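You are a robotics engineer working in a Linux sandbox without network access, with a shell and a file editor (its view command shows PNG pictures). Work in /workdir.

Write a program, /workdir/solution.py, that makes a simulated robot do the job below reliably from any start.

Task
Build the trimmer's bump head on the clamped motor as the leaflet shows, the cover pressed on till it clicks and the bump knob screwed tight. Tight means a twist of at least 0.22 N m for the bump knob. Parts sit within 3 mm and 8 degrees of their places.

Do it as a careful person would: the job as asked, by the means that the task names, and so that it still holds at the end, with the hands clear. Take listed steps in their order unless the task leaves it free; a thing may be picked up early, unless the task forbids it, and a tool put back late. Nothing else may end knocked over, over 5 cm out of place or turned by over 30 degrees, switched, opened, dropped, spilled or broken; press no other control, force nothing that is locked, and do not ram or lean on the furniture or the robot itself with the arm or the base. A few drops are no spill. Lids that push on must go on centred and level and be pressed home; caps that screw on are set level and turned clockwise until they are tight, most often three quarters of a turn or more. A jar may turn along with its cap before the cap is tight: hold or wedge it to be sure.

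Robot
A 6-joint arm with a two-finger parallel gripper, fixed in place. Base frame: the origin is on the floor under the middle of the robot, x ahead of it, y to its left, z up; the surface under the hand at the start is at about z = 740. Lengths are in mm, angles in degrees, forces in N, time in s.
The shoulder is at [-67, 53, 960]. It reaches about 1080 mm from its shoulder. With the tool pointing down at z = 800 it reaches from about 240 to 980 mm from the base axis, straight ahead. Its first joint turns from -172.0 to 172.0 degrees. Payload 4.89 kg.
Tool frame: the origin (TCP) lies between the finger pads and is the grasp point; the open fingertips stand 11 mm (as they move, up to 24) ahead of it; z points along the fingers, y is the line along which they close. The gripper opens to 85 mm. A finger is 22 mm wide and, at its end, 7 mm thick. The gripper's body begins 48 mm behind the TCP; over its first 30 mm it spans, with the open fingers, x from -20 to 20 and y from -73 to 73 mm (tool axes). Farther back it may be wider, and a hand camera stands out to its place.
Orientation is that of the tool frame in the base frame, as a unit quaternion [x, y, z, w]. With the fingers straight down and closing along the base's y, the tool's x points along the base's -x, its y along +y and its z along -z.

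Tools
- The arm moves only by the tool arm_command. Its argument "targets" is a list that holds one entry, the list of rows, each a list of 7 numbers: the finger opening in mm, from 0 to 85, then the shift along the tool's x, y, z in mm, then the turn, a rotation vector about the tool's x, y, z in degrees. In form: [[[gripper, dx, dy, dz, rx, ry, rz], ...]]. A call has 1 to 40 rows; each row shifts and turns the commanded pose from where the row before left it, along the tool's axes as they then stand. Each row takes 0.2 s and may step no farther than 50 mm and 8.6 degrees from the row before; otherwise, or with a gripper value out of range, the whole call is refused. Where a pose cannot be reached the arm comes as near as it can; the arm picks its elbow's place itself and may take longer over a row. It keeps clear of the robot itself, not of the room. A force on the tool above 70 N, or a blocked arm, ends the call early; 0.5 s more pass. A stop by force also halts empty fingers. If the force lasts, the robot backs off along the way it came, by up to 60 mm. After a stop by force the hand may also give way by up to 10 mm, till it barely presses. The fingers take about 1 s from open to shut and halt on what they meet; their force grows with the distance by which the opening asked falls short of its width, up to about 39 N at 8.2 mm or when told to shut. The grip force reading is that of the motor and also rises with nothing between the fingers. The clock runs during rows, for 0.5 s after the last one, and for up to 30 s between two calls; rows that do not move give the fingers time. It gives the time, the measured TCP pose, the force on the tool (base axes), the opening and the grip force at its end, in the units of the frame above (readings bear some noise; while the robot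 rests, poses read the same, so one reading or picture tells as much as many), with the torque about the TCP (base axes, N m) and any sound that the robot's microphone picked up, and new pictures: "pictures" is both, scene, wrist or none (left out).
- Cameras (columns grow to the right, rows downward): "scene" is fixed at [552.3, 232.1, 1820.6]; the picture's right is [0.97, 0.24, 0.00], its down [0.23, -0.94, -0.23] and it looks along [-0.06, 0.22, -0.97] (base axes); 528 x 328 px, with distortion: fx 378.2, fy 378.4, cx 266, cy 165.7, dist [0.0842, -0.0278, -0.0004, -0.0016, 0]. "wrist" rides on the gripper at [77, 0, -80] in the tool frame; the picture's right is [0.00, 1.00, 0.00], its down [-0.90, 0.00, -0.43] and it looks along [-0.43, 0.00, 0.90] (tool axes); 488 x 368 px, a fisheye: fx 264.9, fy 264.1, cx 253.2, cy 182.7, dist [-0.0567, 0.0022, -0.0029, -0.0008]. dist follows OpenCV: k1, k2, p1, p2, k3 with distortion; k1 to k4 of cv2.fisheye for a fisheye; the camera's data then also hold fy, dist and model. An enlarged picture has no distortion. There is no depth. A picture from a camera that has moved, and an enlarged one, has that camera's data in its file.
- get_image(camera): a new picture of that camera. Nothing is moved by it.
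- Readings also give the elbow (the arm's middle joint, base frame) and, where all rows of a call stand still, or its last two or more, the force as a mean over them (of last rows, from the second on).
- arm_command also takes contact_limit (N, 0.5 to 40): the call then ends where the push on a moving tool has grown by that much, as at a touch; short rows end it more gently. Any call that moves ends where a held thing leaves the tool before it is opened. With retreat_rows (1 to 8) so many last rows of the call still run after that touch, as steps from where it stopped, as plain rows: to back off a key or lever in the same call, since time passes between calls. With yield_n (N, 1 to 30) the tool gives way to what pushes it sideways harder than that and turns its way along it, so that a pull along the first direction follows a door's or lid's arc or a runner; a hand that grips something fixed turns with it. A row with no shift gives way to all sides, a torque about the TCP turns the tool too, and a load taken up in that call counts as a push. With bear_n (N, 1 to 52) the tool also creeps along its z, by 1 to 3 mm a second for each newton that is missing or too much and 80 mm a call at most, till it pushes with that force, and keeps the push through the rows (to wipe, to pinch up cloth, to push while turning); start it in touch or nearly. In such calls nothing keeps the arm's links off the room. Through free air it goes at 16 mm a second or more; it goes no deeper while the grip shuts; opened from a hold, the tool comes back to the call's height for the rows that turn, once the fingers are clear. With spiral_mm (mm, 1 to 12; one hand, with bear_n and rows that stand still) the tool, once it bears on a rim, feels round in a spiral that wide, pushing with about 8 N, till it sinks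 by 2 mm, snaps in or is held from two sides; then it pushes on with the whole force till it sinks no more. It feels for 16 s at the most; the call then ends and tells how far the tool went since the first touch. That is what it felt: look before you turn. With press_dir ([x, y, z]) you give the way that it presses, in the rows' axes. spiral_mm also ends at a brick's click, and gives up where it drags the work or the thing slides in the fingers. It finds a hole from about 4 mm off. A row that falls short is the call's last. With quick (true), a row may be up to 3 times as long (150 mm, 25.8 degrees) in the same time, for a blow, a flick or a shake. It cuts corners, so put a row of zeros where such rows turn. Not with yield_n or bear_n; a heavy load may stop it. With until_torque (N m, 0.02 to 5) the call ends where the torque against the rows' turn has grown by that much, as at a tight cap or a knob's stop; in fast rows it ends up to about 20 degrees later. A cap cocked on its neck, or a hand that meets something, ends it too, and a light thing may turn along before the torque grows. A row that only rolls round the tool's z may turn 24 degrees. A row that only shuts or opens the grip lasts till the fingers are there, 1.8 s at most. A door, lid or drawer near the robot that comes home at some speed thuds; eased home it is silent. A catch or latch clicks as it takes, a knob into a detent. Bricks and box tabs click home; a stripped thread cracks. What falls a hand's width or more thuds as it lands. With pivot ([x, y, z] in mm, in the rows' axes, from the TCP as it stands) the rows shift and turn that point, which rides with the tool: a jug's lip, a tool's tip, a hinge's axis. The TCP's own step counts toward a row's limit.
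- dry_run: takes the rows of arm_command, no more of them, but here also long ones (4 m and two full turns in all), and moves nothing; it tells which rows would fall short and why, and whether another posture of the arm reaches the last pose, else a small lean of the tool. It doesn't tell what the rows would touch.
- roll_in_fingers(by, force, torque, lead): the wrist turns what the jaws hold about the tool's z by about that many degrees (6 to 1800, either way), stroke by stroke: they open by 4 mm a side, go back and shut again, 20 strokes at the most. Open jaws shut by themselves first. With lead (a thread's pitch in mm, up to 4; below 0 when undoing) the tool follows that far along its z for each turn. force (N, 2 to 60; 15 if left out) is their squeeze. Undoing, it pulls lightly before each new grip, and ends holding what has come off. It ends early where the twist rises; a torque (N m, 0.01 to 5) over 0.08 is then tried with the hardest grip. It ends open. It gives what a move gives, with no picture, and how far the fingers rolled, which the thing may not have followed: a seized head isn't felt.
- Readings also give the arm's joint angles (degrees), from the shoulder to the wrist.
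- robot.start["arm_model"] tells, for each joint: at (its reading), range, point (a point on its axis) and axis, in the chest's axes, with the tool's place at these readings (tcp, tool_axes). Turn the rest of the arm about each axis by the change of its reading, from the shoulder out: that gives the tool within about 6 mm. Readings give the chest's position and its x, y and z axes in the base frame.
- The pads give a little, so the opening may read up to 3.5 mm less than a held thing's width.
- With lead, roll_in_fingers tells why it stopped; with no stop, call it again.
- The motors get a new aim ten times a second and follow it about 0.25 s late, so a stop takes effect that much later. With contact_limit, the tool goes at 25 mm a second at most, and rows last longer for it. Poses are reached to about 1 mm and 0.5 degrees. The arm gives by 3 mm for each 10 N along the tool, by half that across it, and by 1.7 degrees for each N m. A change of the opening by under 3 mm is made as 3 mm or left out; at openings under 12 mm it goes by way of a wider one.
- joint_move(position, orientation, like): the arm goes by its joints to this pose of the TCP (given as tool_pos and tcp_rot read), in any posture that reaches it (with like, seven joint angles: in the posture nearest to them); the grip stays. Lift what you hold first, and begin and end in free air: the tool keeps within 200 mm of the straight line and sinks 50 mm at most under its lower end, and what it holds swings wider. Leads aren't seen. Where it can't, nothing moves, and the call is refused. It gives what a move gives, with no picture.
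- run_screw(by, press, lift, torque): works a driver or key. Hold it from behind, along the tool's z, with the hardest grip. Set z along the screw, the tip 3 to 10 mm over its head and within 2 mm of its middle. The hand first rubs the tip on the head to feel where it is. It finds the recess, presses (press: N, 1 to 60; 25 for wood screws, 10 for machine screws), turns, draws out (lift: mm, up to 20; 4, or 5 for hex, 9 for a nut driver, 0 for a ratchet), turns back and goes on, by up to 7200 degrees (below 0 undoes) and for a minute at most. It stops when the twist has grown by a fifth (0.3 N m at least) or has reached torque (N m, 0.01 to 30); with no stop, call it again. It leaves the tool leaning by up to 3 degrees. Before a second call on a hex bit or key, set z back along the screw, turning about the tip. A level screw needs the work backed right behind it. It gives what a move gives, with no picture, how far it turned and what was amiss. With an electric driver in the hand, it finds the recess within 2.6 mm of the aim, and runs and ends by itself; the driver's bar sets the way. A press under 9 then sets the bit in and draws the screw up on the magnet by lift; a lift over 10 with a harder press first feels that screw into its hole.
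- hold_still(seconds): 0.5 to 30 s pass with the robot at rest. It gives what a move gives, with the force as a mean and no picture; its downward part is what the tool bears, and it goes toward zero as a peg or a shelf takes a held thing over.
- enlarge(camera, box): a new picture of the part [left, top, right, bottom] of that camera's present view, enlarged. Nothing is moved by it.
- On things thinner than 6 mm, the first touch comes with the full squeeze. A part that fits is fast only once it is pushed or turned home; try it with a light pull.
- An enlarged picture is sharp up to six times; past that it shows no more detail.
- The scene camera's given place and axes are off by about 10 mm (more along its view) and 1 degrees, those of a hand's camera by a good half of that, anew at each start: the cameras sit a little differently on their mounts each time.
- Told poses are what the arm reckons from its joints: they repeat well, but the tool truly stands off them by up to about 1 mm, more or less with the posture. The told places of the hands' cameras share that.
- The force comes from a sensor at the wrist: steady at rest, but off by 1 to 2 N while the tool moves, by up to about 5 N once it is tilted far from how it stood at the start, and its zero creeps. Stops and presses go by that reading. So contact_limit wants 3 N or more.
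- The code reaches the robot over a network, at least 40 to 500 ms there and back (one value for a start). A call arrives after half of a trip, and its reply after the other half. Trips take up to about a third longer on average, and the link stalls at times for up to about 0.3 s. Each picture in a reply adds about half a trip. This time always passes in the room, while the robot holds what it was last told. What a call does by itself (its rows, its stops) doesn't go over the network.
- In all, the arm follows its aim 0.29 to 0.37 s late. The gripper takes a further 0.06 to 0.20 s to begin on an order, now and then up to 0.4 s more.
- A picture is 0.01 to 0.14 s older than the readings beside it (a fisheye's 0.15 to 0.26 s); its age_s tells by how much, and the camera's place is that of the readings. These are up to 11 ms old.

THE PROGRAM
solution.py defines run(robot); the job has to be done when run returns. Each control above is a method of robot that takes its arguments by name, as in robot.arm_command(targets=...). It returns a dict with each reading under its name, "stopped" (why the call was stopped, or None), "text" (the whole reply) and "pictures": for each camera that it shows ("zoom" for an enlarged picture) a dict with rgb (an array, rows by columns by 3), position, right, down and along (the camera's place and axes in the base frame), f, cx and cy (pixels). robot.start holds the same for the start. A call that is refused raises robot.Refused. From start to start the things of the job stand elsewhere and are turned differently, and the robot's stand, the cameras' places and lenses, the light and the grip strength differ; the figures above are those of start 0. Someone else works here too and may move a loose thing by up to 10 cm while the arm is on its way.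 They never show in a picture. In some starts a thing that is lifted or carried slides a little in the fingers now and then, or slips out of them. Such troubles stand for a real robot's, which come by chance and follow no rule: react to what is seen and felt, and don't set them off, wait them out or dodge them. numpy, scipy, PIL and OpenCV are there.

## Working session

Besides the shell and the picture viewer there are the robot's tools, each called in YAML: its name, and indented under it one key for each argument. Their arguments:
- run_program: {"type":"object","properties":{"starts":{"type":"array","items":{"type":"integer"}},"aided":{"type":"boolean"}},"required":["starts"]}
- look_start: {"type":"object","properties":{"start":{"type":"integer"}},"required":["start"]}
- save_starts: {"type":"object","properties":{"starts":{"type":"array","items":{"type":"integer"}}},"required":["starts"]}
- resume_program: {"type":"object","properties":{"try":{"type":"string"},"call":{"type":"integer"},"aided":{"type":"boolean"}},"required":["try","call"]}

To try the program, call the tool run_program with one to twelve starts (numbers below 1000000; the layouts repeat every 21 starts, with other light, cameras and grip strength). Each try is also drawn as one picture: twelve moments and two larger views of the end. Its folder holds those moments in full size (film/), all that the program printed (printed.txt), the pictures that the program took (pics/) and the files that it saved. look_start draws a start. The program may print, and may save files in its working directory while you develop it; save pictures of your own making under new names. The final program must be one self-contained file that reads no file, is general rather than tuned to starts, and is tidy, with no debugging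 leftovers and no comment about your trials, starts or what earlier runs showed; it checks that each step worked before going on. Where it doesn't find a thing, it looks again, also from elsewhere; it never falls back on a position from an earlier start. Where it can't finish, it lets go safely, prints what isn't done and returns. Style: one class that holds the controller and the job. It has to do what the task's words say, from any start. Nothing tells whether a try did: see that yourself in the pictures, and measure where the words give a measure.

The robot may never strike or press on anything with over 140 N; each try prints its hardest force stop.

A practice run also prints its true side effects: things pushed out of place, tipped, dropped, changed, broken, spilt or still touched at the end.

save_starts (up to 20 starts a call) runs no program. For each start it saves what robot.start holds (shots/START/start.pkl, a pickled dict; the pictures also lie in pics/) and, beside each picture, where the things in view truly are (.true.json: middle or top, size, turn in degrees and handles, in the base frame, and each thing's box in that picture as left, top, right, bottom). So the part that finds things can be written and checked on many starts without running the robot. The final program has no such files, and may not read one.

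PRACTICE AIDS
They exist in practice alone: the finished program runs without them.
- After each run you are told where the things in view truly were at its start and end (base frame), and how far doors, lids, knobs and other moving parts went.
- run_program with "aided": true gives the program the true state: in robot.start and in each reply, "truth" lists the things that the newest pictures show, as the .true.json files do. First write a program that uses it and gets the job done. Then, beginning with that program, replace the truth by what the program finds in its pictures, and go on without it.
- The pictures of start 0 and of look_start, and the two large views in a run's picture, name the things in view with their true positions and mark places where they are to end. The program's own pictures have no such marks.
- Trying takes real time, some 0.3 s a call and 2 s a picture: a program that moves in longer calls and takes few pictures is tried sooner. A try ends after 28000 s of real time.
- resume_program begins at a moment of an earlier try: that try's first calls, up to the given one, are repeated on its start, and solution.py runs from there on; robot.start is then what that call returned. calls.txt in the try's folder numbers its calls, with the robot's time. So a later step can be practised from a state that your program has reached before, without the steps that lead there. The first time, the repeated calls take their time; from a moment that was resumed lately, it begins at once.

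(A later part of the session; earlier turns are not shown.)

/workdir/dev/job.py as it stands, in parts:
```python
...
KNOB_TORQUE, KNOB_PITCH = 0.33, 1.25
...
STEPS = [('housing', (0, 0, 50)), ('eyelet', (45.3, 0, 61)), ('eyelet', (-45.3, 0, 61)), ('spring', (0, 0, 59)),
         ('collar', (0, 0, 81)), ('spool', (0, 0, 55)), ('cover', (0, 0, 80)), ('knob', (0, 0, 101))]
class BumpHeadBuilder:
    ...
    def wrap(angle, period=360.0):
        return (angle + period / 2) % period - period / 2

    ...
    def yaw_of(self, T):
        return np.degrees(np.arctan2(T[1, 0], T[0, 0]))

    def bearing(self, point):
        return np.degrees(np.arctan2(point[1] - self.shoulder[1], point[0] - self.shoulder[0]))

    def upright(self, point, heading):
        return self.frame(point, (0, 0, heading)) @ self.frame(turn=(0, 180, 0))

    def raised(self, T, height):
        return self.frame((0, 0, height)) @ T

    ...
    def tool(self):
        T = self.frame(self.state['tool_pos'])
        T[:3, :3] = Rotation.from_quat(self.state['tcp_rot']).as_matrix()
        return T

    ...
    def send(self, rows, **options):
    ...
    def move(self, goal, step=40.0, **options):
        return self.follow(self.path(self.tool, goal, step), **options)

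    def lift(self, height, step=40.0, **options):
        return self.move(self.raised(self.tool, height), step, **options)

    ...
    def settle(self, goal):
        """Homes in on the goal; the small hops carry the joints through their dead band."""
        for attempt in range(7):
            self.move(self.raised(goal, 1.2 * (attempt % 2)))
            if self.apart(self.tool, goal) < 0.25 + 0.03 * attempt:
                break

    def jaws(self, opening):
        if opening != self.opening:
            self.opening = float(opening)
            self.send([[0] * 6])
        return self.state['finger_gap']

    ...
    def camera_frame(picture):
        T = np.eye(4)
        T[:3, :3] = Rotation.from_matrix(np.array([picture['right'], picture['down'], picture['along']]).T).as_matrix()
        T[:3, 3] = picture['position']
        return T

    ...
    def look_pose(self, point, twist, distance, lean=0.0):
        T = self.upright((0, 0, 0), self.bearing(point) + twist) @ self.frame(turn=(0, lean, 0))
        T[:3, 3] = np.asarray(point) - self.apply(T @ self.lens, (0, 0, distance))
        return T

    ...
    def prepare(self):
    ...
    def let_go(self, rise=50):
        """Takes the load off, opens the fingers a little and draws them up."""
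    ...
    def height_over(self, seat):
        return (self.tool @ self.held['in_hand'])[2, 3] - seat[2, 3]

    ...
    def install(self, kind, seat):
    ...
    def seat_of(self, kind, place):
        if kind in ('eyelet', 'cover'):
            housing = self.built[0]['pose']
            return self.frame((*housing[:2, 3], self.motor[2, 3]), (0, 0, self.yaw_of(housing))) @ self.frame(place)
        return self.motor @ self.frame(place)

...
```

```bash
cd /workdir; ls -la dev/r?.py dev/e?.py; grep -l "roll_in_fingers" dev/*.py; sed -n 1,60p dev/r4.py; for n in 73 78 79 82; do sed -n '/lowered knob/,$p' runs/020_start$n/log.txt | sed 's/  */ /g' | cut -c1-170 | head -6; done
```

```text
-rw-r--r-- 1 agent agent 1061 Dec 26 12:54 dev/e1.py
-rw-r--r-- 1 agent agent 1953 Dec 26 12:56 dev/e2.py
-rw-r--r-- 1 agent agent 1554 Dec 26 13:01 dev/e3.py
-rw-r--r-- 1 agent agent 3892 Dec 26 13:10 dev/e4.py
-rw-r--r-- 1 agent agent 3698 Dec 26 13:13 dev/e5.py
-rw-r--r-- 1 agent agent  936 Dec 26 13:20 dev/e6.py
-rw-r--r-- 1 agent agent  163 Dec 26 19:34 dev/ex.py
-rw-r--r-- 1 agent agent  635 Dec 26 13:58 dev/r1.py
-rw-r--r-- 1 agent agent 1175 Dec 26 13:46 dev/r2.py
-rw-r--r-- 1 agent agent 1135 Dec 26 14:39 dev/r3.py
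-rw-r--r-- 1 agent agent  182 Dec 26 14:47 dev/r4.py
dev/dbg2.py
dev/dbg3.py
dev/e6.py
dev/job.py
dev/job_v1.py
dev/job_v2.py
dev/job_v3.py
dev/job_v4.py
dev/job_v5.py

def run(robot):
    b = Traced(Spy(robot))
    b.robot.get_image(camera='scene')
    b.find_motor()
    b.make_view(b.robot.get_image(camera='scene')['pictures']['scene'], 'scene')
 452.5 #288 lowered knob True [-0.2 0.1 6.9 | 0.1 0.0 -2.0] | z 874.1 gap 46.1
 #299 ['strokes: 6'] [512.2, 512.5, 871.1] F [0.4, -0.1, 0.0] gap 67.6
 #308 ['strokes: 6'] [512.4, 512.8, 869.8] F [0.4, -0.3, -0.2] gap 67.6
 #317 ['strokes: 6', 'stopped: the twist at the wrist rose to the torque asked for'] [512.7, 512.6, 867.3] F [0.0, 0.0, 0.3] gap 67.6
 716.5 #372 tight True 42 [0.31, 0.49, 0.56, 0.56, 0.62, 0.67] | z 866.0 gap 60.1
 718.5 #373 screw_knob -> True | z 916.2 gap 60.1
 475.4 #301 lowered knob True [0.0 -0.0 6.6 | -0.4 0.1 0.6] | z 874.1 gap 46.8
 #315 ['strokes: 6'] [654.2, 512.5, 869.7] F [-0.1, 0.4, -0.4] gap 69.5
 #319 ['strokes: 6'] [654.3, 512.4, 868.5] F [-0.2, 0.3, -0.3] gap 69.5
 #322 ['strokes: 6', 'stopped: the twist at the wrist rose to the torque asked for'] [654.4, 512.4, 867.3] F [-0.3, 0.2, -0.6] gap 69.2
 682.1 #333 tight True 7 [0.0, 0.29, 0.33, 0.36, 0.36, 0.49] | z 866.1 gap 59.5
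 684.1 #334 screw_knob -> True | z 915.9 gap 59.5
 550.0 #311 lowered knob True [0.2 -0.1 6.5 | 0.3 -0.0 -0.2] | z 873.6 gap 46.4
 #322 ['strokes: 6'] [689.3, 477.6, 867.2] F [0.0, 0.0, 0.7] gap 69.9
 #331 ['strokes: 6'] [689.0, 477.6, 864.0] F [0.2, 0.1, 0.6] gap 69.9
 #335 ['strokes: 6', 'stopped: the twist at the wrist rose to the torque asked for'] [689.1, 477.6, 865.5] F [-0.4, 0.0, 0.5] gap 69.5
 840.5 #406 tight False 52 [0.27, 0.29, 0.34, 0.36, 0.4, 0.43] | z 866.9 gap 59.6
 #408 ['strokes: 2', 'stopped: the twist at the wrist rose to the torque asked for'] [689.6, 478.1, 867.0] F [0.1, -0.1, 0.0] gap 69.9
 568.9 #381 lowered knob True [0.8 -0.1 6.3 | -0.7 0.3 -1.2] | z 875.0 gap 45.9
 #389 ['strokes: 6'] [618.4, 477.1, 871.1] F [0.0, -0.4, -0.2] gap 69.6
 #393 ['strokes: 6'] [618.5, 477.3, 870.6] F [-0.1, -0.7, 0.8] gap 69.6
 #401 ['strokes: 6', 'stopped: the twist at the wrist rose to the torque asked for'] [618.2, 477.3, 869.0] F [-0.7, 0.0, 0.3] gap 68.3
 785.9 #426 tight True 17 [0.35, 0.39, 0.46, 0.57, 0.58, 0.75] | z 867.2 gap 60.7
 787.9 #427 screw_knob -> True | z 917.7 gap 60.7
```

```bash
cd /workdir; cat > dev/r5.py <<'E'

def run(robot):
    b = BumpHeadBuilder.__new__(BumpHeadBuilder); b.robot = robot; b.state = robot.start; b.held = None; b.opening = b.state['finger_gap']
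    b.shoulder = np.array([-67., 53, 960])
    def knob():
        r = robot.get_image(camera='wrist')
        return [(t['yaw'], t['centre']) for t in r['truth'] if t['name'] == 'bump knob'][0]
    yaw, c = knob()
    print([t for t in robot.get_image(camera='wrist')['truth'] if t['name'] == 'bump knob'])
    b.jaws(60)
    grip = b.upright((*b.tool[:2, 3], 866.8), b.bearing(b.tool[:3, 3]) + 70)
    b.move(grip); b.settle(grip)
    def read(n=5):
        out = []
        for _ in range(n):
            s = b.state = robot.hold_still(seconds=0.5); out.append(s['torque'][2])
        return ' '.join('%.2f' % v for v in out), s['contact_force'], s['finger_gap'], s['finger_force'], s.get('heard')
    print('zero', read(2))
    b.jaws(0); y0 = b.yaw_of(b.tool)
    print('shut', read(4), knob()[0] - yaw)
    for i in range(14):
        b.send([[0, 0, 0, 0, 0, 2.5]] * 4)
        print('tool %.1f knob %.0f' % (b.wrap(y0 - b.yaw_of(b.tool)), b.wrap(yaw - knob()[0])), *read())
    b.jaws(60); print('open', read(2), b.wrap(yaw - knob()[0]))
    b.jaws(0); y0 = b.yaw_of(b.tool)
    for i in range(6):
        b.send([[0, 0, 0, 0, 0, -1]] * 3)
        print('tool %.1f knob %.0f' % (b.wrap(y0 - b.yaw_of(b.tool)), b.wrap(yaw - knob()[0])), *read(4))
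    b.jaws(60); b.lift(50)
E
cat dev/job.py dev/r5.py > solution.py
```

```text
(no output)
```

resume_program:
  try: "020_start78"
  call: 322
  aided: true

```text
start 78: the program ran to its end; ended at 836 s after 157 calls; force stops 0; side effects: none; picture: runs/021_start78/film.png
truly, at the start (base frame, mm): spool housing middle [598.0, 722.0, 758.0], turned -49.0 degrees; line eyelet middle [709.0, 655.0, 748.0], turned -142.0 degrees; line eyelet middle [459.0, 490.0, 748.0], turned 123.0 degrees; coil spring middle [517.0, 555.0, 751.0], turned -57.0 degrees; thrust collar middle [667.0, 325.0, 744.0], turned -96.0 degrees; wound spool middle [833.0, 369.0, 763.0], turned -58.0 degrees; housing cover middle [382.0, 668.0, 749.0], turned -143.0 degrees; bump knob middle [804.0, 247.0, 753.0], turned 68.0 degrees
truly, at the end (base frame, mm): spool housing middle [654.0, 513.0, 808.0], turned -44.0 degrees; line eyelet middle [621.0, 545.0, 810.0], turned 136.0 degrees; housing cover middle [654.0, 513.0, 830.0], turned -160.0 degrees; bump knob middle [654.0, 513.0, 853.0], turned 67.0 degrees; leaflet middle [864.0, 769.0, 873.0], turned -48.0 degrees
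[{'name': 'bump knob', 'centre': [654.0, 513.0, 853.0], 'size': [45.0, 45.0, 25.0], 'yaw': 72.0, 'tilt': 0, 'foot_top_z': [841.0, 866.0]}]
zero ('-0.02 -0.02', [-0.1, 0.1, -0.3], 60.5, 0.0, None)
shut ('-0.01 -0.03 -0.05 0.00', [-2.3, -0.8, 1.6], 45.5, 30.3, None) 0.0
tool 8.4 knob 2 0.40 0.50 0.18 0.09 0.37 [-2.8, -0.9, 1.1] 46.5 30.7 None
tool 18.7 knob 2 0.48 0.07 -0.02 0.15 0.01 [-0.9, -0.7, 0.0] 46.8 30.7 None
tool 29.4 knob 3 0.09 -0.23 -0.07 -0.38 -0.11 [-3.3, -0.6, 1.5] 46.0 31.0 None
tool 38.0 knob 3 0.36 0.20 0.07 0.06 0.18 [-0.2, 0.1, -0.6] 46.5 30.9 None
tool 48.6 knob 3 0.18 0.13 -0.05 -0.16 -0.22 [2.4, -1.0, -0.3] 46.8 30.5 None
tool 59.4 knob 3 0.16 -0.32 -0.27 -0.20 -0.08 [-2.7, 0.3, 0.4] 46.0 31.3 None
tool 68.2 knob 3 0.69 0.54 0.42 0.34 0.14 [-0.3, -1.7, 0.4] 46.5 30.7 None
tool 79.2 knob 4 0.32 0.30 0.21 0.26 0.20 [0.1, 2.0, -0.7] 46.8 30.8 None
tool 89.2 knob 4 0.22 0.09 -0.01 -0.11 -0.28 [0.4, 1.8, -0.3] 46.0 30.7 None
tool 98.4 knob 5 0.35 0.24 0.45 0.10 0.38 [0.2, 2.2, -0.4] 46.0 30.4 None
tool 108.3 knob 5 0.30 0.05 0.30 0.05 0.15 [0.3, 1.6, -0.5] 46.8 31.1 None
tool 118.9 knob 5 0.02 0.12 0.01 -0.20 -0.13 [-0.1, 1.3, -0.1] 46.5 31.0 None
tool 128.3 knob 6 0.49 0.57 0.34 0.42 0.37 [1.6, 2.0, -0.5] 46.0 31.2 None
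tool 138.6 knob 6 0.28 0.17 0.11 0.21 0.06 [-2.6, -1.8, 1.3] 46.8 31.0 None
open ('-0.01 -0.02', [-0.4, 0.3, -0.6], 60.0, 0.1, None) 6.0
tool -2.0 knob 6 -0.17 0.00 0.07 -0.07 [-2.6, -0.1, 0.1] 46.8 29.7 None
tool -4.7 knob 6 -0.09 -0.06 -0.08 0.02 [-2.0, -0.7, 0.1] 46.5 30.3 None
tool -8.7 knob 6 -0.01 0.03 0.19 0.13 [-2.8, -1.2, 0.5] 46.0 28.7 None
tool -11.1 knob 6 -0.23 0.08 0.16 0.14 [-2.4, -0.7, -0.5] 45.5 27.6 None
tool -14.0 knob 6 -0.31 -0.27 -0.04 -0.15 [-0.6, -0.8, 0.3] 45.5 27.4 None
tool -16.0 knob 5 -0.43 -0.37 -0.41 -0.44 [-1.5, -1.7, 1.0] 46.0 28.3 None
```

resume_program:
  try: "020_start81"
  call: 304
  aided: true

```text
start 81: the program ran to its end; ended at 803 s after 157 calls; force stops 0; side effects: none; picture: runs/022_start81/film.png
truly, at the start (base frame, mm): spool housing middle [477.0, 407.0, 758.0], turned 112.0 degrees; line eyelet middle [616.0, 556.0, 748.0], turned -79.0 degrees; line eyelet middle [555.0, 500.0, 748.0], turned -17.0 degrees; coil spring middle [567.0, 342.0, 751.0], turned -92.0 degrees; thrust collar middle [622.0, 642.0, 744.0], turned -65.0 degrees; wound spool middle [832.0, 360.0, 763.0], turned 29.0 degrees; housing cover middle [479.0, 699.0, 749.0], turned 87.0 degrees; bump knob middle [785.0, 484.0, 753.0], turned 136.0 degrees
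truly, at the end (base frame, mm): housing cover middle [654.0, 442.0, 830.0], turned 46.0 degrees; bump knob middle [654.0, 442.0, 853.0], turned 88.0 degrees; leaflet middle [927.0, 597.0, 873.0], turned -39.0 degrees
[{'name': 'bump knob', 'centre': [654.0, 442.0, 853.0], 'size': [45.0, 45.0, 25.0], 'yaw': 149.0, 'tilt': 0, 'foot_top_z': [841.0, 866.0]}]
zero ('0.02 0.02', [0.0, 0.4, -0.6], 60.0, 0.0, None)
shut ('-0.01 -0.01 -0.01 0.00', [0.2, 0.2, -0.7], 46.7, 37.8, None) 0.0
tool 9.6 knob 10 0.05 0.03 0.04 0.04 0.04 [-0.2, -0.7, 0.1] 46.7 37.1 None
tool 19.5 knob 20 0.09 0.05 0.09 0.08 0.04 [0.0, 0.1, -0.4] 46.7 37.0 None
tool 29.7 knob 22 0.11 0.08 0.09 0.07 0.08 [-0.8, -0.2, 1.1] 45.6 33.6 None
tool 39.4 knob 30 0.14 -0.01 0.11 0.05 -0.02 [1.6, 0.7, 0.1] 45.1 33.2 None
tool 49.3 knob 39 0.19 0.17 0.17 0.05 -0.02 [2.3, -2.2, -0.1] 45.6 33.2 None
tool 59.0 knob 48 0.23 0.18 0.06 0.04 0.14 [0.7, -0.8, -0.9] 45.6 33.5 None
tool 68.9 knob 57 0.12 0.26 0.11 0.28 0.20 [-0.5, 1.1, -0.8] 45.6 34.3 None
tool 79.6 knob 63 0.05 0.11 0.28 0.04 0.25 [0.3, 0.4, 0.3] 46.4 36.1 None
tool 88.8 knob 66 0.03 -0.07 0.04 0.24 -0.11 [0.1, -3.1, -0.2] 46.7 38.2 None
tool 99.1 knob 69 0.20 0.12 0.12 -0.16 -0.09 [0.8, -0.2, 0.2] 46.7 37.4 None
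tool 109.6 knob 70 0.15 0.15 0.15 0.14 0.13 [2.1, 1.1, 1.4] 45.1 33.5 None
tool 118.7 knob 73 0.35 0.12 0.28 0.08 0.28 [2.8, 2.8, 0.4] 46.4 35.6 None
tool 129.0 knob 77 0.18 0.10 0.19 0.27 0.24 [2.1, -2.4, 0.1] 46.7 37.4 None
tool 139.2 knob 79 0.09 0.01 -0.04 -0.10 -0.11 [-2.2, -1.9, 2.3] 46.7 37.1 None
open ('0.01 0.01', [0.0, -0.1, 0.0], 60.5, 0.2, None) 79.0
tool -2.0 knob 77 0.00 0.02 -0.06 -0.06 [-0.7, -0.3, 0.4] 46.4 36.5 None
tool -4.9 knob 74 -0.04 -0.12 0.05 -0.09 [-2.0, -2.0, 1.9] 46.7 37.2 None
tool -8.0 knob 71 0.02 0.00 -0.12 -0.10 [-0.4, -1.6, 1.4] 46.7 36.8 None
tool -11.0 knob 68 0.00 0.05 -0.11 -0.08 [-1.5, -1.8, 1.2] 46.7 37.3 None
tool -14.7 knob 64 -0.02 -0.02 -0.02 -0.01 [0.9, 0.7, -2.6] 46.7 37.4 None
tool -17.1 knob 62 -0.04 -0.02 -0.03 -0.03 [0.6, -0.5, -4.6] 46.7 36.7 None
```

```bash
cd /workdir; cat > dev/r5.py <<'E'

def run(robot):
    b = BumpHeadBuilder.__new__(BumpHeadBuilder); b.robot = robot; b.state = robot.start; b.held = None; b.opening = b.state['finger_gap']
    b.shoulder = np.array([-67., 53, 960])
    def knob():
        r = robot.get_image(camera='wrist')
        return [t['yaw'] for t in r['truth'] if t['name'] == 'bump knob'][0]
    yaw = last = knob(); total = 0
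    def went():
        nonlocal last, total
        k = knob(); total += b.wrap(last - k); last = k
        return total
    b.jaws(60)
    xy = b.tool[:2, 3].copy()
    def read(n=3):
        out = [b.state['torque'][2]]
        for _ in range(n):
            s = b.state = robot.hold_still(seconds=0.5); out.append(s['torque'][2])
        return ' '.join('%.2f' % v for v in out), 'F %.0f' % np.hypot(*s['contact_force'][:2]), s['finger_gap'], s['finger_force'], s.get('heard') or ''
    for opening, phase, n in ((44, 0, 5), (44, 15, 5), (0, 0, 5), (0, 15, 5), (41, 15, 5)):
        b.jaws(60)
        want = b.bearing(xy) + 30
        heading = want + b.wrap(last + phase - want, 30)
        grip = b.upright((*xy, 866.8), heading)
        b.move(grip); b.settle(grip)
        print('--- opening', opening, 'phase', phase, 'zero', read(1)[0])
        b.jaws(opening); y0 = b.yaw_of(b.tool)
        print('shut', went(), *read())
        for i in range(n):
            b.send([[0, 0, 0, 0, 0, 3]] * 4)
            r = read()
            print('tool %.0f knob %.0f' % (b.wrap(y0 - b.yaw_of(b.tool)), went()), *r)
        if opening != 41 and total < 130 and (opening, phase) == (44, 0):
            b.send([[0, 0, 0, 0, 0, -3]] * 20); print('back', went(), *read())
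    b.jaws(60); b.lift(50)
E
cat dev/job.py dev/r5.py > solution.py
```

```text
(no output)
```

resume_program:
  try: "020_start81"
  call: 304
  aided: true

```text
start 81: the program ran to its end; ended at 846 s after 195 calls; force stops 0; side effects: none; picture: runs/023_start81/film.png
truly, at the start (base frame, mm): spool housing middle [477.0, 407.0, 758.0], turned 112.0 degrees; line eyelet middle [616.0, 556.0, 748.0], turned -79.0 degrees; line eyelet middle [555.0, 500.0, 748.0], turned -17.0 degrees; coil spring middle [567.0, 342.0, 751.0], turned -92.0 degrees; thrust collar middle [622.0, 642.0, 744.0], turned -65.0 degrees; wound spool middle [832.0, 360.0, 763.0], turned 29.0 degrees; housing cover middle [479.0, 699.0, 749.0], turned 87.0 degrees; bump knob middle [785.0, 484.0, 753.0], turned 136.0 degrees
truly, at the end (base frame, mm): housing cover middle [654.0, 442.0, 830.0], turned 46.0 degrees; bump knob middle [654.0, 442.0, 853.0], turned 67.0 degrees; leaflet middle [927.0, 597.0, 873.0], turned -39.0 degrees
--- opening 44 phase 0 zero 0.01 0.01
shut 0.0 0.00 0.01 0.06 0.02 F 2 45.1 17.3 
tool 12 knob 12 0.31 -0.01 -0.03 -0.03 F 1 45.6 17.4 
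tool 24 knob 23 0.29 0.11 0.14 0.16 F 1 45.6 17.5 
tool 36 knob 32 0.36 0.15 0.15 0.15 F 2 46.1 19.1 
tool 48 knob 35 0.12 0.08 0.06 0.12 F 1 46.7 18.2 
tool 60 knob 36 0.17 0.01 -0.01 0.03 F 2 46.4 17.9 
back 27.0 -0.09 -0.03 0.04 0.11 F 2 46.1 17.7 
--- opening 44 phase 15 zero 0.00 0.01
shut 27.0 0.00 -0.02 0.04 -0.03 F 2 46.7 16.8 
tool 12 knob 28 0.07 0.05 0.04 -0.04 F 3 46.1 17.9 
tool 24 knob 31 0.30 0.05 0.04 0.06 F 2 46.4 18.9 
tool 36 knob 34 0.26 0.02 0.04 0.09 F 1 46.7 21.0 
tool 48 knob 35 0.16 0.04 0.02 -0.04 F 2 46.1 18.4 
tool 60 knob 38 0.36 0.12 0.13 0.12 F 1 46.1 18.5 
--- opening 0 phase 0 zero 0.02 0.02
shut 37.0 -0.04 -0.06 0.14 0.05 F 5 45.1 37.3 
tool 12 knob 49 0.54 0.08 0.22 0.19 F 3 45.6 37.7 
tool 24 knob 60 0.64 0.22 0.13 0.16 F 1 45.6 37.7 
tool 36 knob 64 0.56 0.17 0.19 0.01 F 3 46.7 38.4 
tool 48 knob 66 0.34 0.20 0.10 -0.09 F 3 46.7 37.5 
tool 60 knob 67 0.52 0.13 0.14 0.18 F 4 45.1 36.8 
--- opening 0 phase 15 zero 0.03 0.02
shut 67.0 0.02 0.04 0.04 0.03 F 0 46.7 37.1 
tool 12 knob 68 0.28 0.06 0.04 0.01 F 2 46.1 34.4 
tool 24 knob 72 0.75 0.30 0.32 0.06 F 3 46.1 34.0 
tool 36 knob 75 0.56 0.24 0.05 0.18 F 1 46.7 36.3 
tool 48 knob 75 0.26 -0.03 0.08 -0.11 F 3 46.4 35.0 
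tool 60 knob 78 0.71 0.38 0.27 0.21 F 2 46.1 33.9 
--- opening 41 phase 15 zero 0.02 0.02
shut 78.0 0.03 -0.04 -0.05 -0.06 F 3 46.7 19.8 
tool 12 knob 78 0.09 0.07 -0.06 -0.08 F 2 46.1 18.3 
tool 24 knob 80 0.46 0.26 0.23 0.21 F 5 46.4 19.8 
tool 36 knob 80 0.32 0.15 0.12 0.07 F 1 46.7 21.1 
tool 48 knob 81 0.26 0.10 0.04 0.04 F 2 45.1 17.2 
tool 60 knob 82 0.28 0.22 0.22 0.17 F 0 46.7 21.1
```

```bash
cd /workdir; python3 - <<'E'
s=open('dev/r5.py').read()
a=s.index("    for opening, phase, n in")
s=s[:a]+'''    grip = b.upright((*xy, 866.8), b.bearing(xy) - 30)
    b.move(grip); b.settle(grip)
    print('zero', read(1)[0])
    b.jaws(0); y0 = b.yaw_of(b.tool)
    for step, rows, n in ((-3, 4, 9), (3, 4, 6), (3, 2, 8), (1, 4, 6), (3, 4, 3), (-3, 4, 5)):
        print('--', step, rows)
        for i in range(n):
            b.send([[0, 0, 0, 0, 0, step]] * rows)
            r = read(2)
            print('tool %.0f knob %.0f' % (b.wrap(y0 - b.yaw_of(b.tool)), went()), *r)
    print(b.state['text'])
    b.jaws(60); b.lift(50)
'''
open('dev/r5.py','w').write(s)
E
cat dev/job.py dev/r5.py > solution.py
```

```text
(no output)
```

resume_program:
  try: "020_start81"
  call: 304
  aided: true

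```text
start 81: the program ran to its end; ended at 791 s after 156 calls; force stops 0; side effects: none; picture: runs/024_start81/film.png
truly, at the start (base frame, mm): spool housing middle [477.0, 407.0, 758.0], turned 112.0 degrees; line eyelet middle [616.0, 556.0, 748.0], turned -79.0 degrees; line eyelet middle [555.0, 500.0, 748.0], turned -17.0 degrees; coil spring middle [567.0, 342.0, 751.0], turned -92.0 degrees; thrust collar middle [622.0, 642.0, 744.0], turned -65.0 degrees; wound spool middle [832.0, 360.0, 763.0], turned 29.0 degrees; housing cover middle [479.0, 699.0, 749.0], turned 87.0 degrees; bump knob middle [785.0, 484.0, 753.0], turned 136.0 degrees
truly, at the end (base frame, mm): housing cover middle [654.0, 442.0, 830.0], turned 46.0 degrees; bump knob middle [654.0, 442.0, 853.0], turned -174.0 degrees; leaflet middle [927.0, 597.0, 873.0], turned -39.0 degrees
zero 0.02 0.02
-- -3 4
tool -12 knob -12 -0.11 0.04 0.11 F 2 45.6 37.0 
tool -24 knob -24 -0.21 0.04 -0.07 F 2 45.6 37.6 
tool -36 knob -36 -0.16 0.11 0.07 F 2 45.6 37.1 
tool -48 knob -48 -0.17 -0.01 -0.02 F 4 45.6 37.0 
tool -60 knob -60 -0.03 0.08 0.07 F 4 45.6 37.3 
tool -72 knob -72 -0.06 0.01 0.04 F 4 45.6 37.0 
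tool -84 knob -84 -0.06 -0.02 0.01 F 4 45.6 36.9 
tool -96 knob -96 -0.06 0.01 0.02 F 5 45.6 37.0 
tool -108 knob -107 -0.03 0.00 0.01 F 5 45.6 37.2 
-- 3 4
tool -96 knob -96 0.08 0.05 0.04 F 4 45.6 37.2 
tool -84 knob -84 0.15 0.11 0.11 F 4 45.6 37.3 
tool -72 knob -72 0.20 0.14 0.17 F 4 45.6 37.9 
tool -60 knob -60 0.33 0.07 0.19 F 4 45.6 37.4 
tool -49 knob -49 0.63 0.38 0.50 F 2 45.6 37.5 
tool -37 knob -40 1.03 0.75 0.53 F 1 46.1 37.8 
-- 3 2
tool -31 knob -39 0.78 0.55 0.52 F 1 46.7 38.0 
tool -24 knob -39 0.59 0.30 0.41 F 1 46.7 37.7 
tool -18 knob -39 0.42 0.06 0.12 F 1 46.7 37.4 
tool -12 knob -39 0.16 -0.30 -0.41 F 2 45.6 37.9 
tool -7 knob -39 0.94 0.49 0.27 F 3 46.1 37.5 
tool -1 knob -38 0.76 0.38 0.19 F 2 46.7 37.6 
tool 6 knob -38 0.60 0.16 0.29 F 1 46.7 37.7 
tool 12 knob -38 0.25 -0.01 -0.17 F 2 46.7 38.2 
-- 1 4
tool 16 knob -38 0.27 0.19 -0.21 F 2 46.4 37.8 
tool 20 knob -38 0.28 0.04 0.15 F 2 45.6 37.5 
tool 23 knob -38 0.84 0.47 0.29 F 3 45.6 37.8 
tool 27 knob -37 0.97 0.76 0.58 F 3 46.4 37.8 
tool 32 knob -37 0.79 0.66 0.29 F 3 46.7 38.0 
tool 36 knob -37 0.34 0.21 0.12 F 2 46.7 37.5 
-- 3 4
tool 48 knob -37 0.25 0.05 -0.27 F 1 46.1 37.5 
tool 59 knob -36 0.76 0.42 0.38 F 2 46.4 37.9 
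tool 72 knob -36 0.50 0.28 0.15 F 2 46.7 37.6 
-- -3 4
tool 60 knob -36 -0.30 0.07 -0.01 F 3 46.4 37.7 
tool 49 knob -37 -0.87 -0.72 -0.31 F 2 46.1 37.7 
tool 36 knob -37 -0.20 -0.06 0.01 F 3 46.7 37.8 
tool 24 knob -37 0.07 0.07 0.13 F 2 45.6 37.4 
tool 13 knob -37 -0.74 -0.28 -0.14 F 1 46.7 37.9 
time_s: 788.6
tool_pos: [655.1, 441.9, 866.5]
tcp_rot: [0.125, 0.992, 0.0, 0.0]
contact_force: [1.0, 1.0, 0.0]
mean force: [0.28, 0.4, 0.35]
torque: [-0.5, 0.09, -0.14]
finger_gap: 46.7
finger_force: 37.9
joint angles: [26.2, 40.7, 0.0, 75.5, 116.3, 90.0, 40.5]
elbow: [305.9, 129.0, 1282.1]
chest position: [-0.0, 0.1, 959.9]
chest axes: [[1.0, 0.0, 0.0], [0.0, 1.0, 0.0], [0.0, 0.0, 1.0]]
```

```bash
cd /workdir; python3 - <<'E'
s=open('dev/r5.py').read()
a=s.index("    grip = b.upright((*xy, 866.8), b.bearing(xy) - 30)")
s=s[:a]+'''    def stroke(step, n, limit=9):
        out = []
        for i in range(n):
            b.send([[0, 0, 1.25 * step / 360, 0, 0, step]] * 4)
            t = b.state['torque'][2]; b.state = robot.hold_still(seconds=0.5)
            out.append('%.0f:%.2f/%.2f' % (went(), t, b.state['torque'][2]))
            if abs(t) > limit: break
        print(*out, 'Fz', b.state['contact_force'][2], 'gap', b.state['finger_gap'])
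        return abs(t) > limit
    z = 869.3
    for k in range(8):
        b.jaws(60)
        grip = b.upright((*xy, z + total * -1.25 / 360), b.bearing(xy) + 60)
        b.move(grip); b.settle(grip); b.jaws(0)
        if stroke(3, 10, 0.55): break
    for k in range(3):
        print('undo'); stroke(-3, 7)
        print('redo'); stroke(3, 10, 0.55)
    b.jaws(60); b.lift(50)
'''
open('dev/r5.py','w').write(s)
E
cat dev/job.py dev/r5.py > solution.py
```

```text
(no output)
```

resume_program:
  try: "020_start81"
  call: 299
  aided: true

```text
start 81: the program ran to its end; ended at 964 s after 374 calls; force stops 0; side effects: none; picture: runs/025_start81/film.png
truly, at the start (base frame, mm): spool housing middle [477.0, 407.0, 758.0], turned 112.0 degrees; line eyelet middle [616.0, 556.0, 748.0], turned -79.0 degrees; line eyelet middle [555.0, 500.0, 748.0], turned -17.0 degrees; coil spring middle [567.0, 342.0, 751.0], turned -92.0 degrees; thrust collar middle [622.0, 642.0, 744.0], turned -65.0 degrees; wound spool middle [832.0, 360.0, 763.0], turned 29.0 degrees; housing cover middle [479.0, 699.0, 749.0], turned 87.0 degrees; bump knob middle [785.0, 484.0, 753.0], turned 136.0 degrees
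truly, at the end (base frame, mm): housing cover middle [654.0, 442.0, 830.0], turned 46.0 degrees; bump knob middle [654.0, 442.0, 853.0], turned 82.0 degrees; leaflet middle [927.0, 597.0, 873.0], turned -39.0 degrees
12:0.05/0.00 24:0.03/0.01 35:0.06/0.05 47:0.07/0.00 59:-0.01/-0.02 71:0.05/0.02 83:0.04/-0.01 95:0.04/0.00 106:0.06/0.02 119:0.06/0.00 Fz -0.3 gap 46.1
130:0.06/-0.01 142:0.04/0.02 154:0.06/0.02 166:0.04/-0.02 178:0.03/0.03 190:0.07/0.02 202:0.06/-0.01 214:0.05/0.03 225:0.03/-0.01 237:0.07/0.01 Fz -0.2 gap 46.1
249:0.04/0.01 261:0.06/0.04 273:0.06/0.04 285:0.06/0.00 296:0.06/0.05 308:0.05/-0.02 320:0.05/0.00 332:0.04/0.01 344:0.06/0.05 356:0.05/0.02 Fz -0.8 gap 45.6
368:0.04/0.01 380:0.05/0.03 392:0.07/0.07 404:0.05/0.03 415:0.03/0.02 428:0.04/-0.01 439:0.01/-0.01 451:0.04/0.01 463:0.05/0.02 475:0.05/0.03 Fz 0.0 gap 45.6
487:0.04/0.04 500:0.05/0.00 512:0.04/0.03 523:0.05/0.01 536:0.04/0.01 548:0.05/-0.01 559:0.09/-0.04 571:0.10/-0.04 583:0.10/0.01 595:0.14/0.06 Fz 0.3 gap 45.6
607:0.14/0.08 619:0.17/0.08 631:0.20/0.09 643:0.17/0.08 655:0.21/0.13 666:0.27/0.08 678:0.35/0.04 689:0.39/0.13 700:0.58/0.15 Fz -0.6 gap 45.6
undo
691:-0.20/0.05 679:-0.17/0.12 667:-0.32/0.00 655:-0.10/0.03 643:-0.17/0.09 631:-0.16/0.06 619:-0.12/-0.01 Fz -0.5 gap 45.6
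redo
631:0.16/0.06 643:0.25/0.08 655:0.25/0.03 666:0.24/0.05 678:0.33/0.00 689:0.38/0.14 700:0.62/0.15 Fz 0.3 gap 45.6
undo
691:-0.36/-0.06 679:-0.22/0.08 667:-0.32/0.10 655:-0.21/-0.05 643:-0.06/0.01 631:-0.13/-0.01 619:-0.07/0.03 Fz -0.7 gap 45.6
redo
630:0.20/0.08 643:0.24/-0.02 654:0.18/0.11 666:0.32/-0.03 678:0.33/0.15 690:0.39/0.14 700:0.51/0.15 711:0.66/0.19 Fz -0.4 gap 45.6
undo
704:-0.48/-0.14 692:-0.36/0.03 680:-0.13/-0.02 667:-0.20/0.11 655:-0.09/0.12 643:-0.21/0.05 631:-0.13/0.09 Fz 0.7 gap 45.6
redo
643:0.25/0.08 655:0.27/0.15 667:0.29/0.09 678:0.33/0.11 689:0.14/0.08 701:0.55/0.18 712:0.23/0.17 716:0.54/0.25 718:0.43/0.20 720:0.23/0.17 Fz 1.9 gap 45.6
```

```bash
cd /workdir; python3 - <<'E'
s=open('dev/r5.py').read()
a=s.index("    z = 869.3")
s=s[:a]+'''    import PIL.Image
    b.fisheye = robot.get_image(camera='wrist')['pictures']['wrist']; b.lens = b.inv(b.tool) @ b.camera_frame(b.fisheye); b.mounts = dict(wrist=np.eye(4))
    shots = []
    def side():
        b.jaws(85); here = b.tool; b.lift(50)
        p = np.array([*xy, 838.])
        goal = b.look_pose(p, 0, 190, -50)
        b.move(b.raised(goal, 60)); b.move(goal)
        r = robot.enlarge(camera='wrist', box=[173, 103, 333, 263])
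        shots.append(r['pictures']['zoom']['rgb'])
        print('   side', [(t['name'].split()[-1], t['centre'][2], t['yaw'], t['tilt']) for t in r['truth'] if t['name'] != 'leaflet'])
        b.lift(60); b.move(b.raised(here, 50)); b.move(here)
    def regrip(turn=60):
        b.jaws(60)
        grip = b.upright((*xy, 869.3 + total * -1.25 / 360), b.bearing(xy) + turn)
        b.move(grip); b.settle(grip); b.jaws(0)
    side()
    for k in range(8):
        regrip()
        stop = b.send([[0, 0, 1.25 * 3 / 360, 0, 0, 3]] * 40, until_torque=0.12)
        print('stroke', went(), bool(stop), b.state['torque'][2])
        if stop: break
    side()
    for k in range(4):
        regrip()
        done = stroke(3, 5, 0.6)
        side()
        if done: break
    PIL.Image.fromarray(np.hstack(shots)).save('sides.png')
    b.lift(50)
'''
open('dev/r6.py','w').write(s)
E
cat dev/job.py dev/r6.py > solution.py
```

```text
(no output)
```

resume_program:
  try: "020_start81"
  call: 299
  aided: true

```text
start 81: the program ran to its end; ended at 809 s after 150 calls; force stops 0; side effects: none; picture: runs/026_start81/film.png
truly, at the start (base frame, mm): spool housing middle [477.0, 407.0, 758.0], turned 112.0 degrees; line eyelet middle [616.0, 556.0, 748.0], turned -79.0 degrees; line eyelet middle [555.0, 500.0, 748.0], turned -17.0 degrees; coil spring middle [567.0, 342.0, 751.0], turned -92.0 degrees; thrust collar middle [622.0, 642.0, 744.0], turned -65.0 degrees; wound spool middle [832.0, 360.0, 763.0], turned 29.0 degrees; housing cover middle [479.0, 699.0, 749.0], turned 87.0 degrees; bump knob middle [785.0, 484.0, 753.0], turned 136.0 degrees
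truly, at the end (base frame, mm): spool housing middle [654.0, 442.0, 808.0], turned 134.0 degrees; line eyelet middle [686.0, 409.0, 810.0], turned -46.0 degrees; line eyelet middle [622.0, 474.0, 810.0], turned -46.0 degrees; wound spool middle [654.0, 442.0, 818.0], turned -1.0 degrees; housing cover middle [654.0, 442.0, 830.0], turned 46.0 degrees; bump knob middle [654.0, 442.0, 853.0], turned 96.0 degrees; leaflet middle [927.0, 597.0, 873.0], turned -39.0 degrees
   side [('housing', 808.0, 135.0, 0), ('eyelet', 810.0, -45.0, 0), ('eyelet', 810.0, -46.0, 0), ('spool', 818.0, 35.0, 0), ('cover', 830.0, 46.0, 0), ('knob', 855.0, 82.0, 0)]
stroke 119.0 False 0.04
stroke 239.0 False 0.04
stroke 359.0 False 0.04
stroke 479.0 False 0.06
stroke 575.0 True -0.1
   side [('housing', 808.0, 134.0, 0), ('eyelet', 810.0, -46.0, 0), ('spool', 818.0, 34.0, 0), ('cover', 830.0, 46.0, 0), ('knob', 853.0, -133.0, 0)]
587:0.14/0.08 599:0.13/0.08 611:0.15/0.06 623:0.16/0.08 635:0.19/0.09 Fz -0.3 gap 46.7
   side [('housing', 808.0, 134.0, 0), ('eyelet', 810.0, -46.0, 0), ('eyelet', 810.0, -46.0, 0), ('spool', 818.0, 24.0, 0), ('cover', 830.0, 46.0, 0), ('knob', 853.0, 167.0, 0)]
646:0.22/0.09 658:0.24/0.05 667:0.22/0.00 672:0.28/0.14 683:0.36/0.19 Fz -0.3 gap 45.1
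   side [('housing', 808.0, 134.0, 0), ('eyelet', 810.0, -46.0, 0), ('eyelet', 810.0, -46.0, 0), ('spool', 818.0, 8.0, 0), ('cover', 830.0, 46.0, 0), ('knob', 853.0, 119.0, 0)]
695:0.41/0.18 706:0.64/0.26 Fz 1.6 gap 45.6
   side [('housing', 808.0, 134.0, 0), ('eyelet', 810.0, -46.0, 0), ('eyelet', 810.0, -46.0, 0), ('spool', 818.0, -1.0, 0), ('cover', 830.0, 46.0, 0), ('knob', 853.0, 96.0, 0)]
```

resume_program:
  try: "020_start78"
  call: 319
  aided: true

```text
start 78: the program ran to its end; ended at 785 s after 100 calls; force stops 0; side effects: none; picture: runs/027_start78/film.png
truly, at the start (base frame, mm): spool housing middle [598.0, 722.0, 758.0], turned -49.0 degrees; line eyelet middle [709.0, 655.0, 748.0], turned -142.0 degrees; line eyelet middle [459.0, 490.0, 748.0], turned 123.0 degrees; coil spring middle [517.0, 555.0, 751.0], turned -57.0 degrees; thrust collar middle [667.0, 325.0, 744.0], turned -96.0 degrees; wound spool middle [833.0, 369.0, 763.0], turned -58.0 degrees; housing cover middle [382.0, 668.0, 749.0], turned -143.0 degrees; bump knob middle [804.0, 247.0, 753.0], turned 68.0 degrees
truly, at the end (base frame, mm): spool housing middle [654.0, 513.0, 808.0], turned -44.0 degrees; line eyelet middle [621.0, 545.0, 810.0], turned 136.0 degrees; line eyelet middle [687.0, 481.0, 810.0], turned 136.0 degrees; wound spool middle [654.0, 513.0, 818.0], turned -39.0 degrees; housing cover middle [654.0, 513.0, 830.0], turned -160.0 degrees; bump knob middle [654.0, 513.0, 853.0], turned 76.0 degrees; leaflet middle [864.0, 769.0, 873.0], turned -48.0 degrees
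   side [('housing', 808.0, -44.0, 0), ('eyelet', 810.0, 136.0, 0), ('eyelet', 810.0, 136.0, 0), ('spring', 810.0, -65.0, 0), ('collar', 825.0, -82.0, 0), ('spool', 818.0, -38.0, 0), ('cover', 830.0, -160.0, 0), ('knob', 855.0, -38.0, 0)]
stroke 120.0 False 0.03
stroke 240.0 False 0.02
stroke 359.0 False 0.01
stroke 479.0 False -0.01
stroke 562.0 True -0.09
   side [('housing', 808.0, -44.0, 0), ('eyelet', 810.0, 136.0, 0), ('eyelet', 810.0, 136.0, 0), ('spring', 810.0, -66.0, 0), ('collar', 825.0, -82.0, 0), ('spool', 818.0, -38.0, 0), ('cover', 830.0, -160.0, 0), ('knob', 853.0, 120.0, 0)]
574:0.12/0.08 586:0.27/0.19 597:0.46/0.34 606:0.81/0.45 Fz -0.5 gap 45.5
   side [('housing', 808.0, -44.0, 0), ('eyelet', 810.0, 136.0, 0), ('eyelet', 810.0, 136.0, 0), ('spring', 810.0, -66.0, 0), ('collar', 825.0, -83.0, 0), ('spool', 818.0, -39.0, 0), ('cover', 830.0, -160.0, 0), ('knob', 853.0, 76.0, 0)]
```

```bash
cd /workdir; cat > dev/r7.py <<'E'

class Bare(BumpHeadBuilder):
    def screw_knob(b, seat):
        robot = b.robot
        def knob():
            r = robot.get_image(camera='wrist')
            t = [t for t in r['truth'] if t['name'] == 'bump knob'][0]
            b.kz = t['centre'][2]
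            return t['yaw']
        last = knob(); total = 0
        def went():
            nonlocal last, total
            k = knob(); total += b.wrap(last - k); last = k
            return total
        print('start', b.height_over(seat), b.kz)
        pivot = [float(v) for v in b.held['in_hand'][:2, 3]] + [0.0]
        b.send([[0] * 6] * 3, bear_n=5)
        b.send([[0, 0, 0, 0, 0, 8]] * 16, bear_n=5, until_torque=KNOB_TORQUE, pivot=pivot)
        print('started', went(), b.kz)
        b.let_go(rise=0.1)
        xy = seat[:2, 3]; z0 = b.tool[2, 3]
        def regrip(turn=60):
            b.jaws(60)
            grip = b.upright((*xy, z0 - (total - 128) * 1.25 / 360), b.bearing(xy) + turn)
            b.move(grip); b.settle(grip); b.jaws(0)
        for k in range(30):
            regrip()
            stop = b.send([[0, 0, 1.25 * 4 / 360, 0, 0, 4]] * 30, until_torque=0.12)
            print('stroke', went(), b.kz, bool(stop), b.state['torque'][2])
            if stop and total > 1500: break
        for k in range(3):
            regrip(); out = []
            for i in range(12):
                b.send([[0, 0, 1.25 * 2 / 360, 0, 0, 2]] * 4)
                t, h = b.state['torque'][2], b.state.get('heard'); b.state = robot.hold_still(seconds=0.5)
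                out.append('%.0f:%.2f/%.2f%s' % (went(), t, b.state['torque'][2], h or ''))
            print(*out, b.kz)
        b.jaws(60); b.lift(50)
        raise SystemError

def run(robot):
    b = Bare(robot)
    b.prepare()
    try:
        b.install('knob', b.seat_of(*STEPS[-1]))
    except SystemError:
        pass
E
cat dev/job.py dev/r7.py > solution.py
```

```text
(no output)
```

run_program:
  starts: [78,81]
  aided: true

```text
start 78: the program ran to its end; ended at 611 s after 391 calls; force stops 0; side effects: none; picture: runs/028_start78/film.png
truly, at the start (base frame, mm): spool housing middle [598.0, 722.0, 758.0], turned -49.0 degrees; line eyelet middle [709.0, 655.0, 748.0], turned -142.0 degrees; line eyelet middle [459.0, 490.0, 748.0], turned 123.0 degrees; coil spring middle [517.0, 555.0, 751.0], turned -57.0 degrees; thrust collar middle [667.0, 325.0, 744.0], turned -96.0 degrees; wound spool middle [833.0, 369.0, 763.0], turned -58.0 degrees; housing cover middle [382.0, 668.0, 749.0], turned -143.0 degrees; bump knob middle [804.0, 247.0, 753.0], turned 68.0 degrees
truly, at the end (base frame, mm): spool housing middle [598.0, 722.0, 758.0], turned -49.0 degrees; line eyelet middle [709.0, 655.0, 748.0], turned -142.0 degrees; line eyelet middle [459.0, 490.0, 748.0], turned 123.0 degrees; coil spring middle [517.0, 555.0, 751.0], turned -57.0 degrees; thrust collar middle [667.0, 325.0, 744.0], turned -96.0 degrees; wound spool middle [833.0, 369.0, 763.0], turned -58.0 degrees; housing cover middle [382.0, 668.0, 749.0], turned -143.0 degrees; bump knob middle [654.0, 513.0, 853.0], turned 90.0 degrees; leaflet middle [864.0, 769.0, 873.0], turned -48.0 degrees
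start 6.84257811210216 861.0
started 128.0 860.0
stroke 248.0 860.0 False 0.03
stroke 368.0 860.0 False 0.03
stroke 488.0 859.0 False 0.03
stroke 608.0 859.0 False 0.02
stroke 728.0 858.0 False 0.03
stroke 848.0 858.0 False 0.02
stroke 968.0 857.0 False 0.03
stroke 1088.0 857.0 False 0.02
stroke 1208.0 857.0 False 0.04
stroke 1328.0 856.0 False 0.02
stroke 1448.0 856.0 False 0.01
stroke 1568.0 855.0 False 0.03
stroke 1688.0 855.0 False 0.03
stroke 1808.0 855.0 False 0.05
stroke 1928.0 854.0 False 0.01
stroke 2048.0 854.0 False 0.04
stroke 2141.0 853.0 True -0.15
2149:0.24/0.23 2157:0.29/0.29 2160:0.74/0.73 2160:0.54/0.54 2160:0.40/0.44 2160:0.97/0.85 2160:0.67/0.66 2160:0.46/0.46 2160:0.71/0.61 2160:0.83/0.83 2160:0.60/0.60 2160:0.37/0.34 853.0
2160:0.28/0.25 2160:0.90/0.88 2160:0.72/0.65 2160:0.52/0.48 2160:0.33/0.27 2160:0.85/0.80 2160:0.67/0.65 2160:0.47/0.38 2160:0.68/0.67 2160:0.79/0.78 2160:0.63/0.63 2160:0.39/0.39 853.0
2160:0.29/0.28 2160:0.93/0.90 2160:0.75/0.75 2160:0.53/0.53 2160:0.48/0.34 2160:0.85/0.81 2160:0.70/0.65 2160:0.43/0.42 2160:0.72/0.71 2160:0.83/0.81 2160:0.66/0.64 2160:0.41/0.36 853.0

start 81: the program ran to its end; ended at 614 s after 398 calls; force stops 0; side effects: none; picture: runs/028_start81/film.png
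truly, at the start (base frame, mm): spool housing middle [477.0, 407.0, 758.0], turned 112.0 degrees; line eyelet middle [616.0, 556.0, 748.0], turned -79.0 degrees; line eyelet middle [555.0, 500.0, 748.0], turned -17.0 degrees; coil spring middle [567.0, 342.0, 751.0], turned -92.0 degrees; thrust collar middle [622.0, 642.0, 744.0], turned -65.0 degrees; wound spool middle [832.0, 360.0, 763.0], turned 29.0 degrees; housing cover middle [479.0, 699.0, 749.0], turned 87.0 degrees; bump knob middle [785.0, 484.0, 753.0], turned 136.0 degrees
truly, at the end (base frame, mm): spool housing middle [477.0, 407.0, 758.0], turned 112.0 degrees; line eyelet middle [616.0, 556.0, 748.0], turned -79.0 degrees; line eyelet middle [555.0, 500.0, 748.0], turned -17.0 degrees; coil spring middle [567.0, 342.0, 751.0], turned -92.0 degrees; thrust collar middle [622.0, 642.0, 744.0], turned -65.0 degrees; wound spool middle [832.0, 360.0, 763.0], turned 29.0 degrees; housing cover middle [479.0, 699.0, 749.0], turned 87.0 degrees; bump knob middle [654.0, 442.0, 853.0], turned -149.0 degrees; leaflet middle [927.0, 597.0, 873.0], turned -39.0 degrees
start 6.954389648680831 861.0
started 128.0 860.0
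stroke 248.0 860.0 False 0.05
stroke 368.0 860.0 False 0.06
stroke 488.0 859.0 False 0.04
stroke 608.0 859.0 False 0.06
stroke 727.0 858.0 False 0.05
stroke 847.0 858.0 False 0.04
stroke 967.0 857.0 False -0.01
stroke 1087.0 857.0 False 0.04
stroke 1207.0 857.0 False 0.05
stroke 1327.0 856.0 False 0.06
stroke 1447.0 856.0 False 0.05
stroke 1567.0 855.0 False 0.07
stroke 1687.0 855.0 False 0.03
stroke 1807.0 855.0 False 0.05
stroke 1926.0 854.0 False 0.06
stroke 2046.0 854.0 False 0.05
stroke 2140.0 853.0 True -0.1
2147:0.23/0.22 2155:0.32/0.30 2160:0.52/0.50 2160:0.23/0.20 2160:0.95/0.86 2160:0.73/0.67 2160:0.48/0.44 2160:0.17/0.16 2160:0.94/0.90 2160:0.67/0.65 2160:0.39/0.35 2160:0.58/0.53 853.0
2160:0.80/0.75 2160:0.82/0.76 2160:0.53/0.49 2160:0.18/0.14 2160:1.06/1.02 2160:0.72/0.73 2160:0.47/0.42 2160:0.19/0.14 2160:1.00/0.97 2160:0.65/0.64 2160:0.41/0.36 2160:0.49/0.54 853.0
2160:0.74/0.73 2160:0.80/0.81 2160:0.53/0.53 2160:0.16/0.13 2160:0.96/0.92 2160:0.71/0.70 2160:0.47/0.36 2160:0.15/0.11 2160:0.96/0.90 2160:0.67/0.64 2160:0.39/0.34 2160:0.50/0.51 853.0
```

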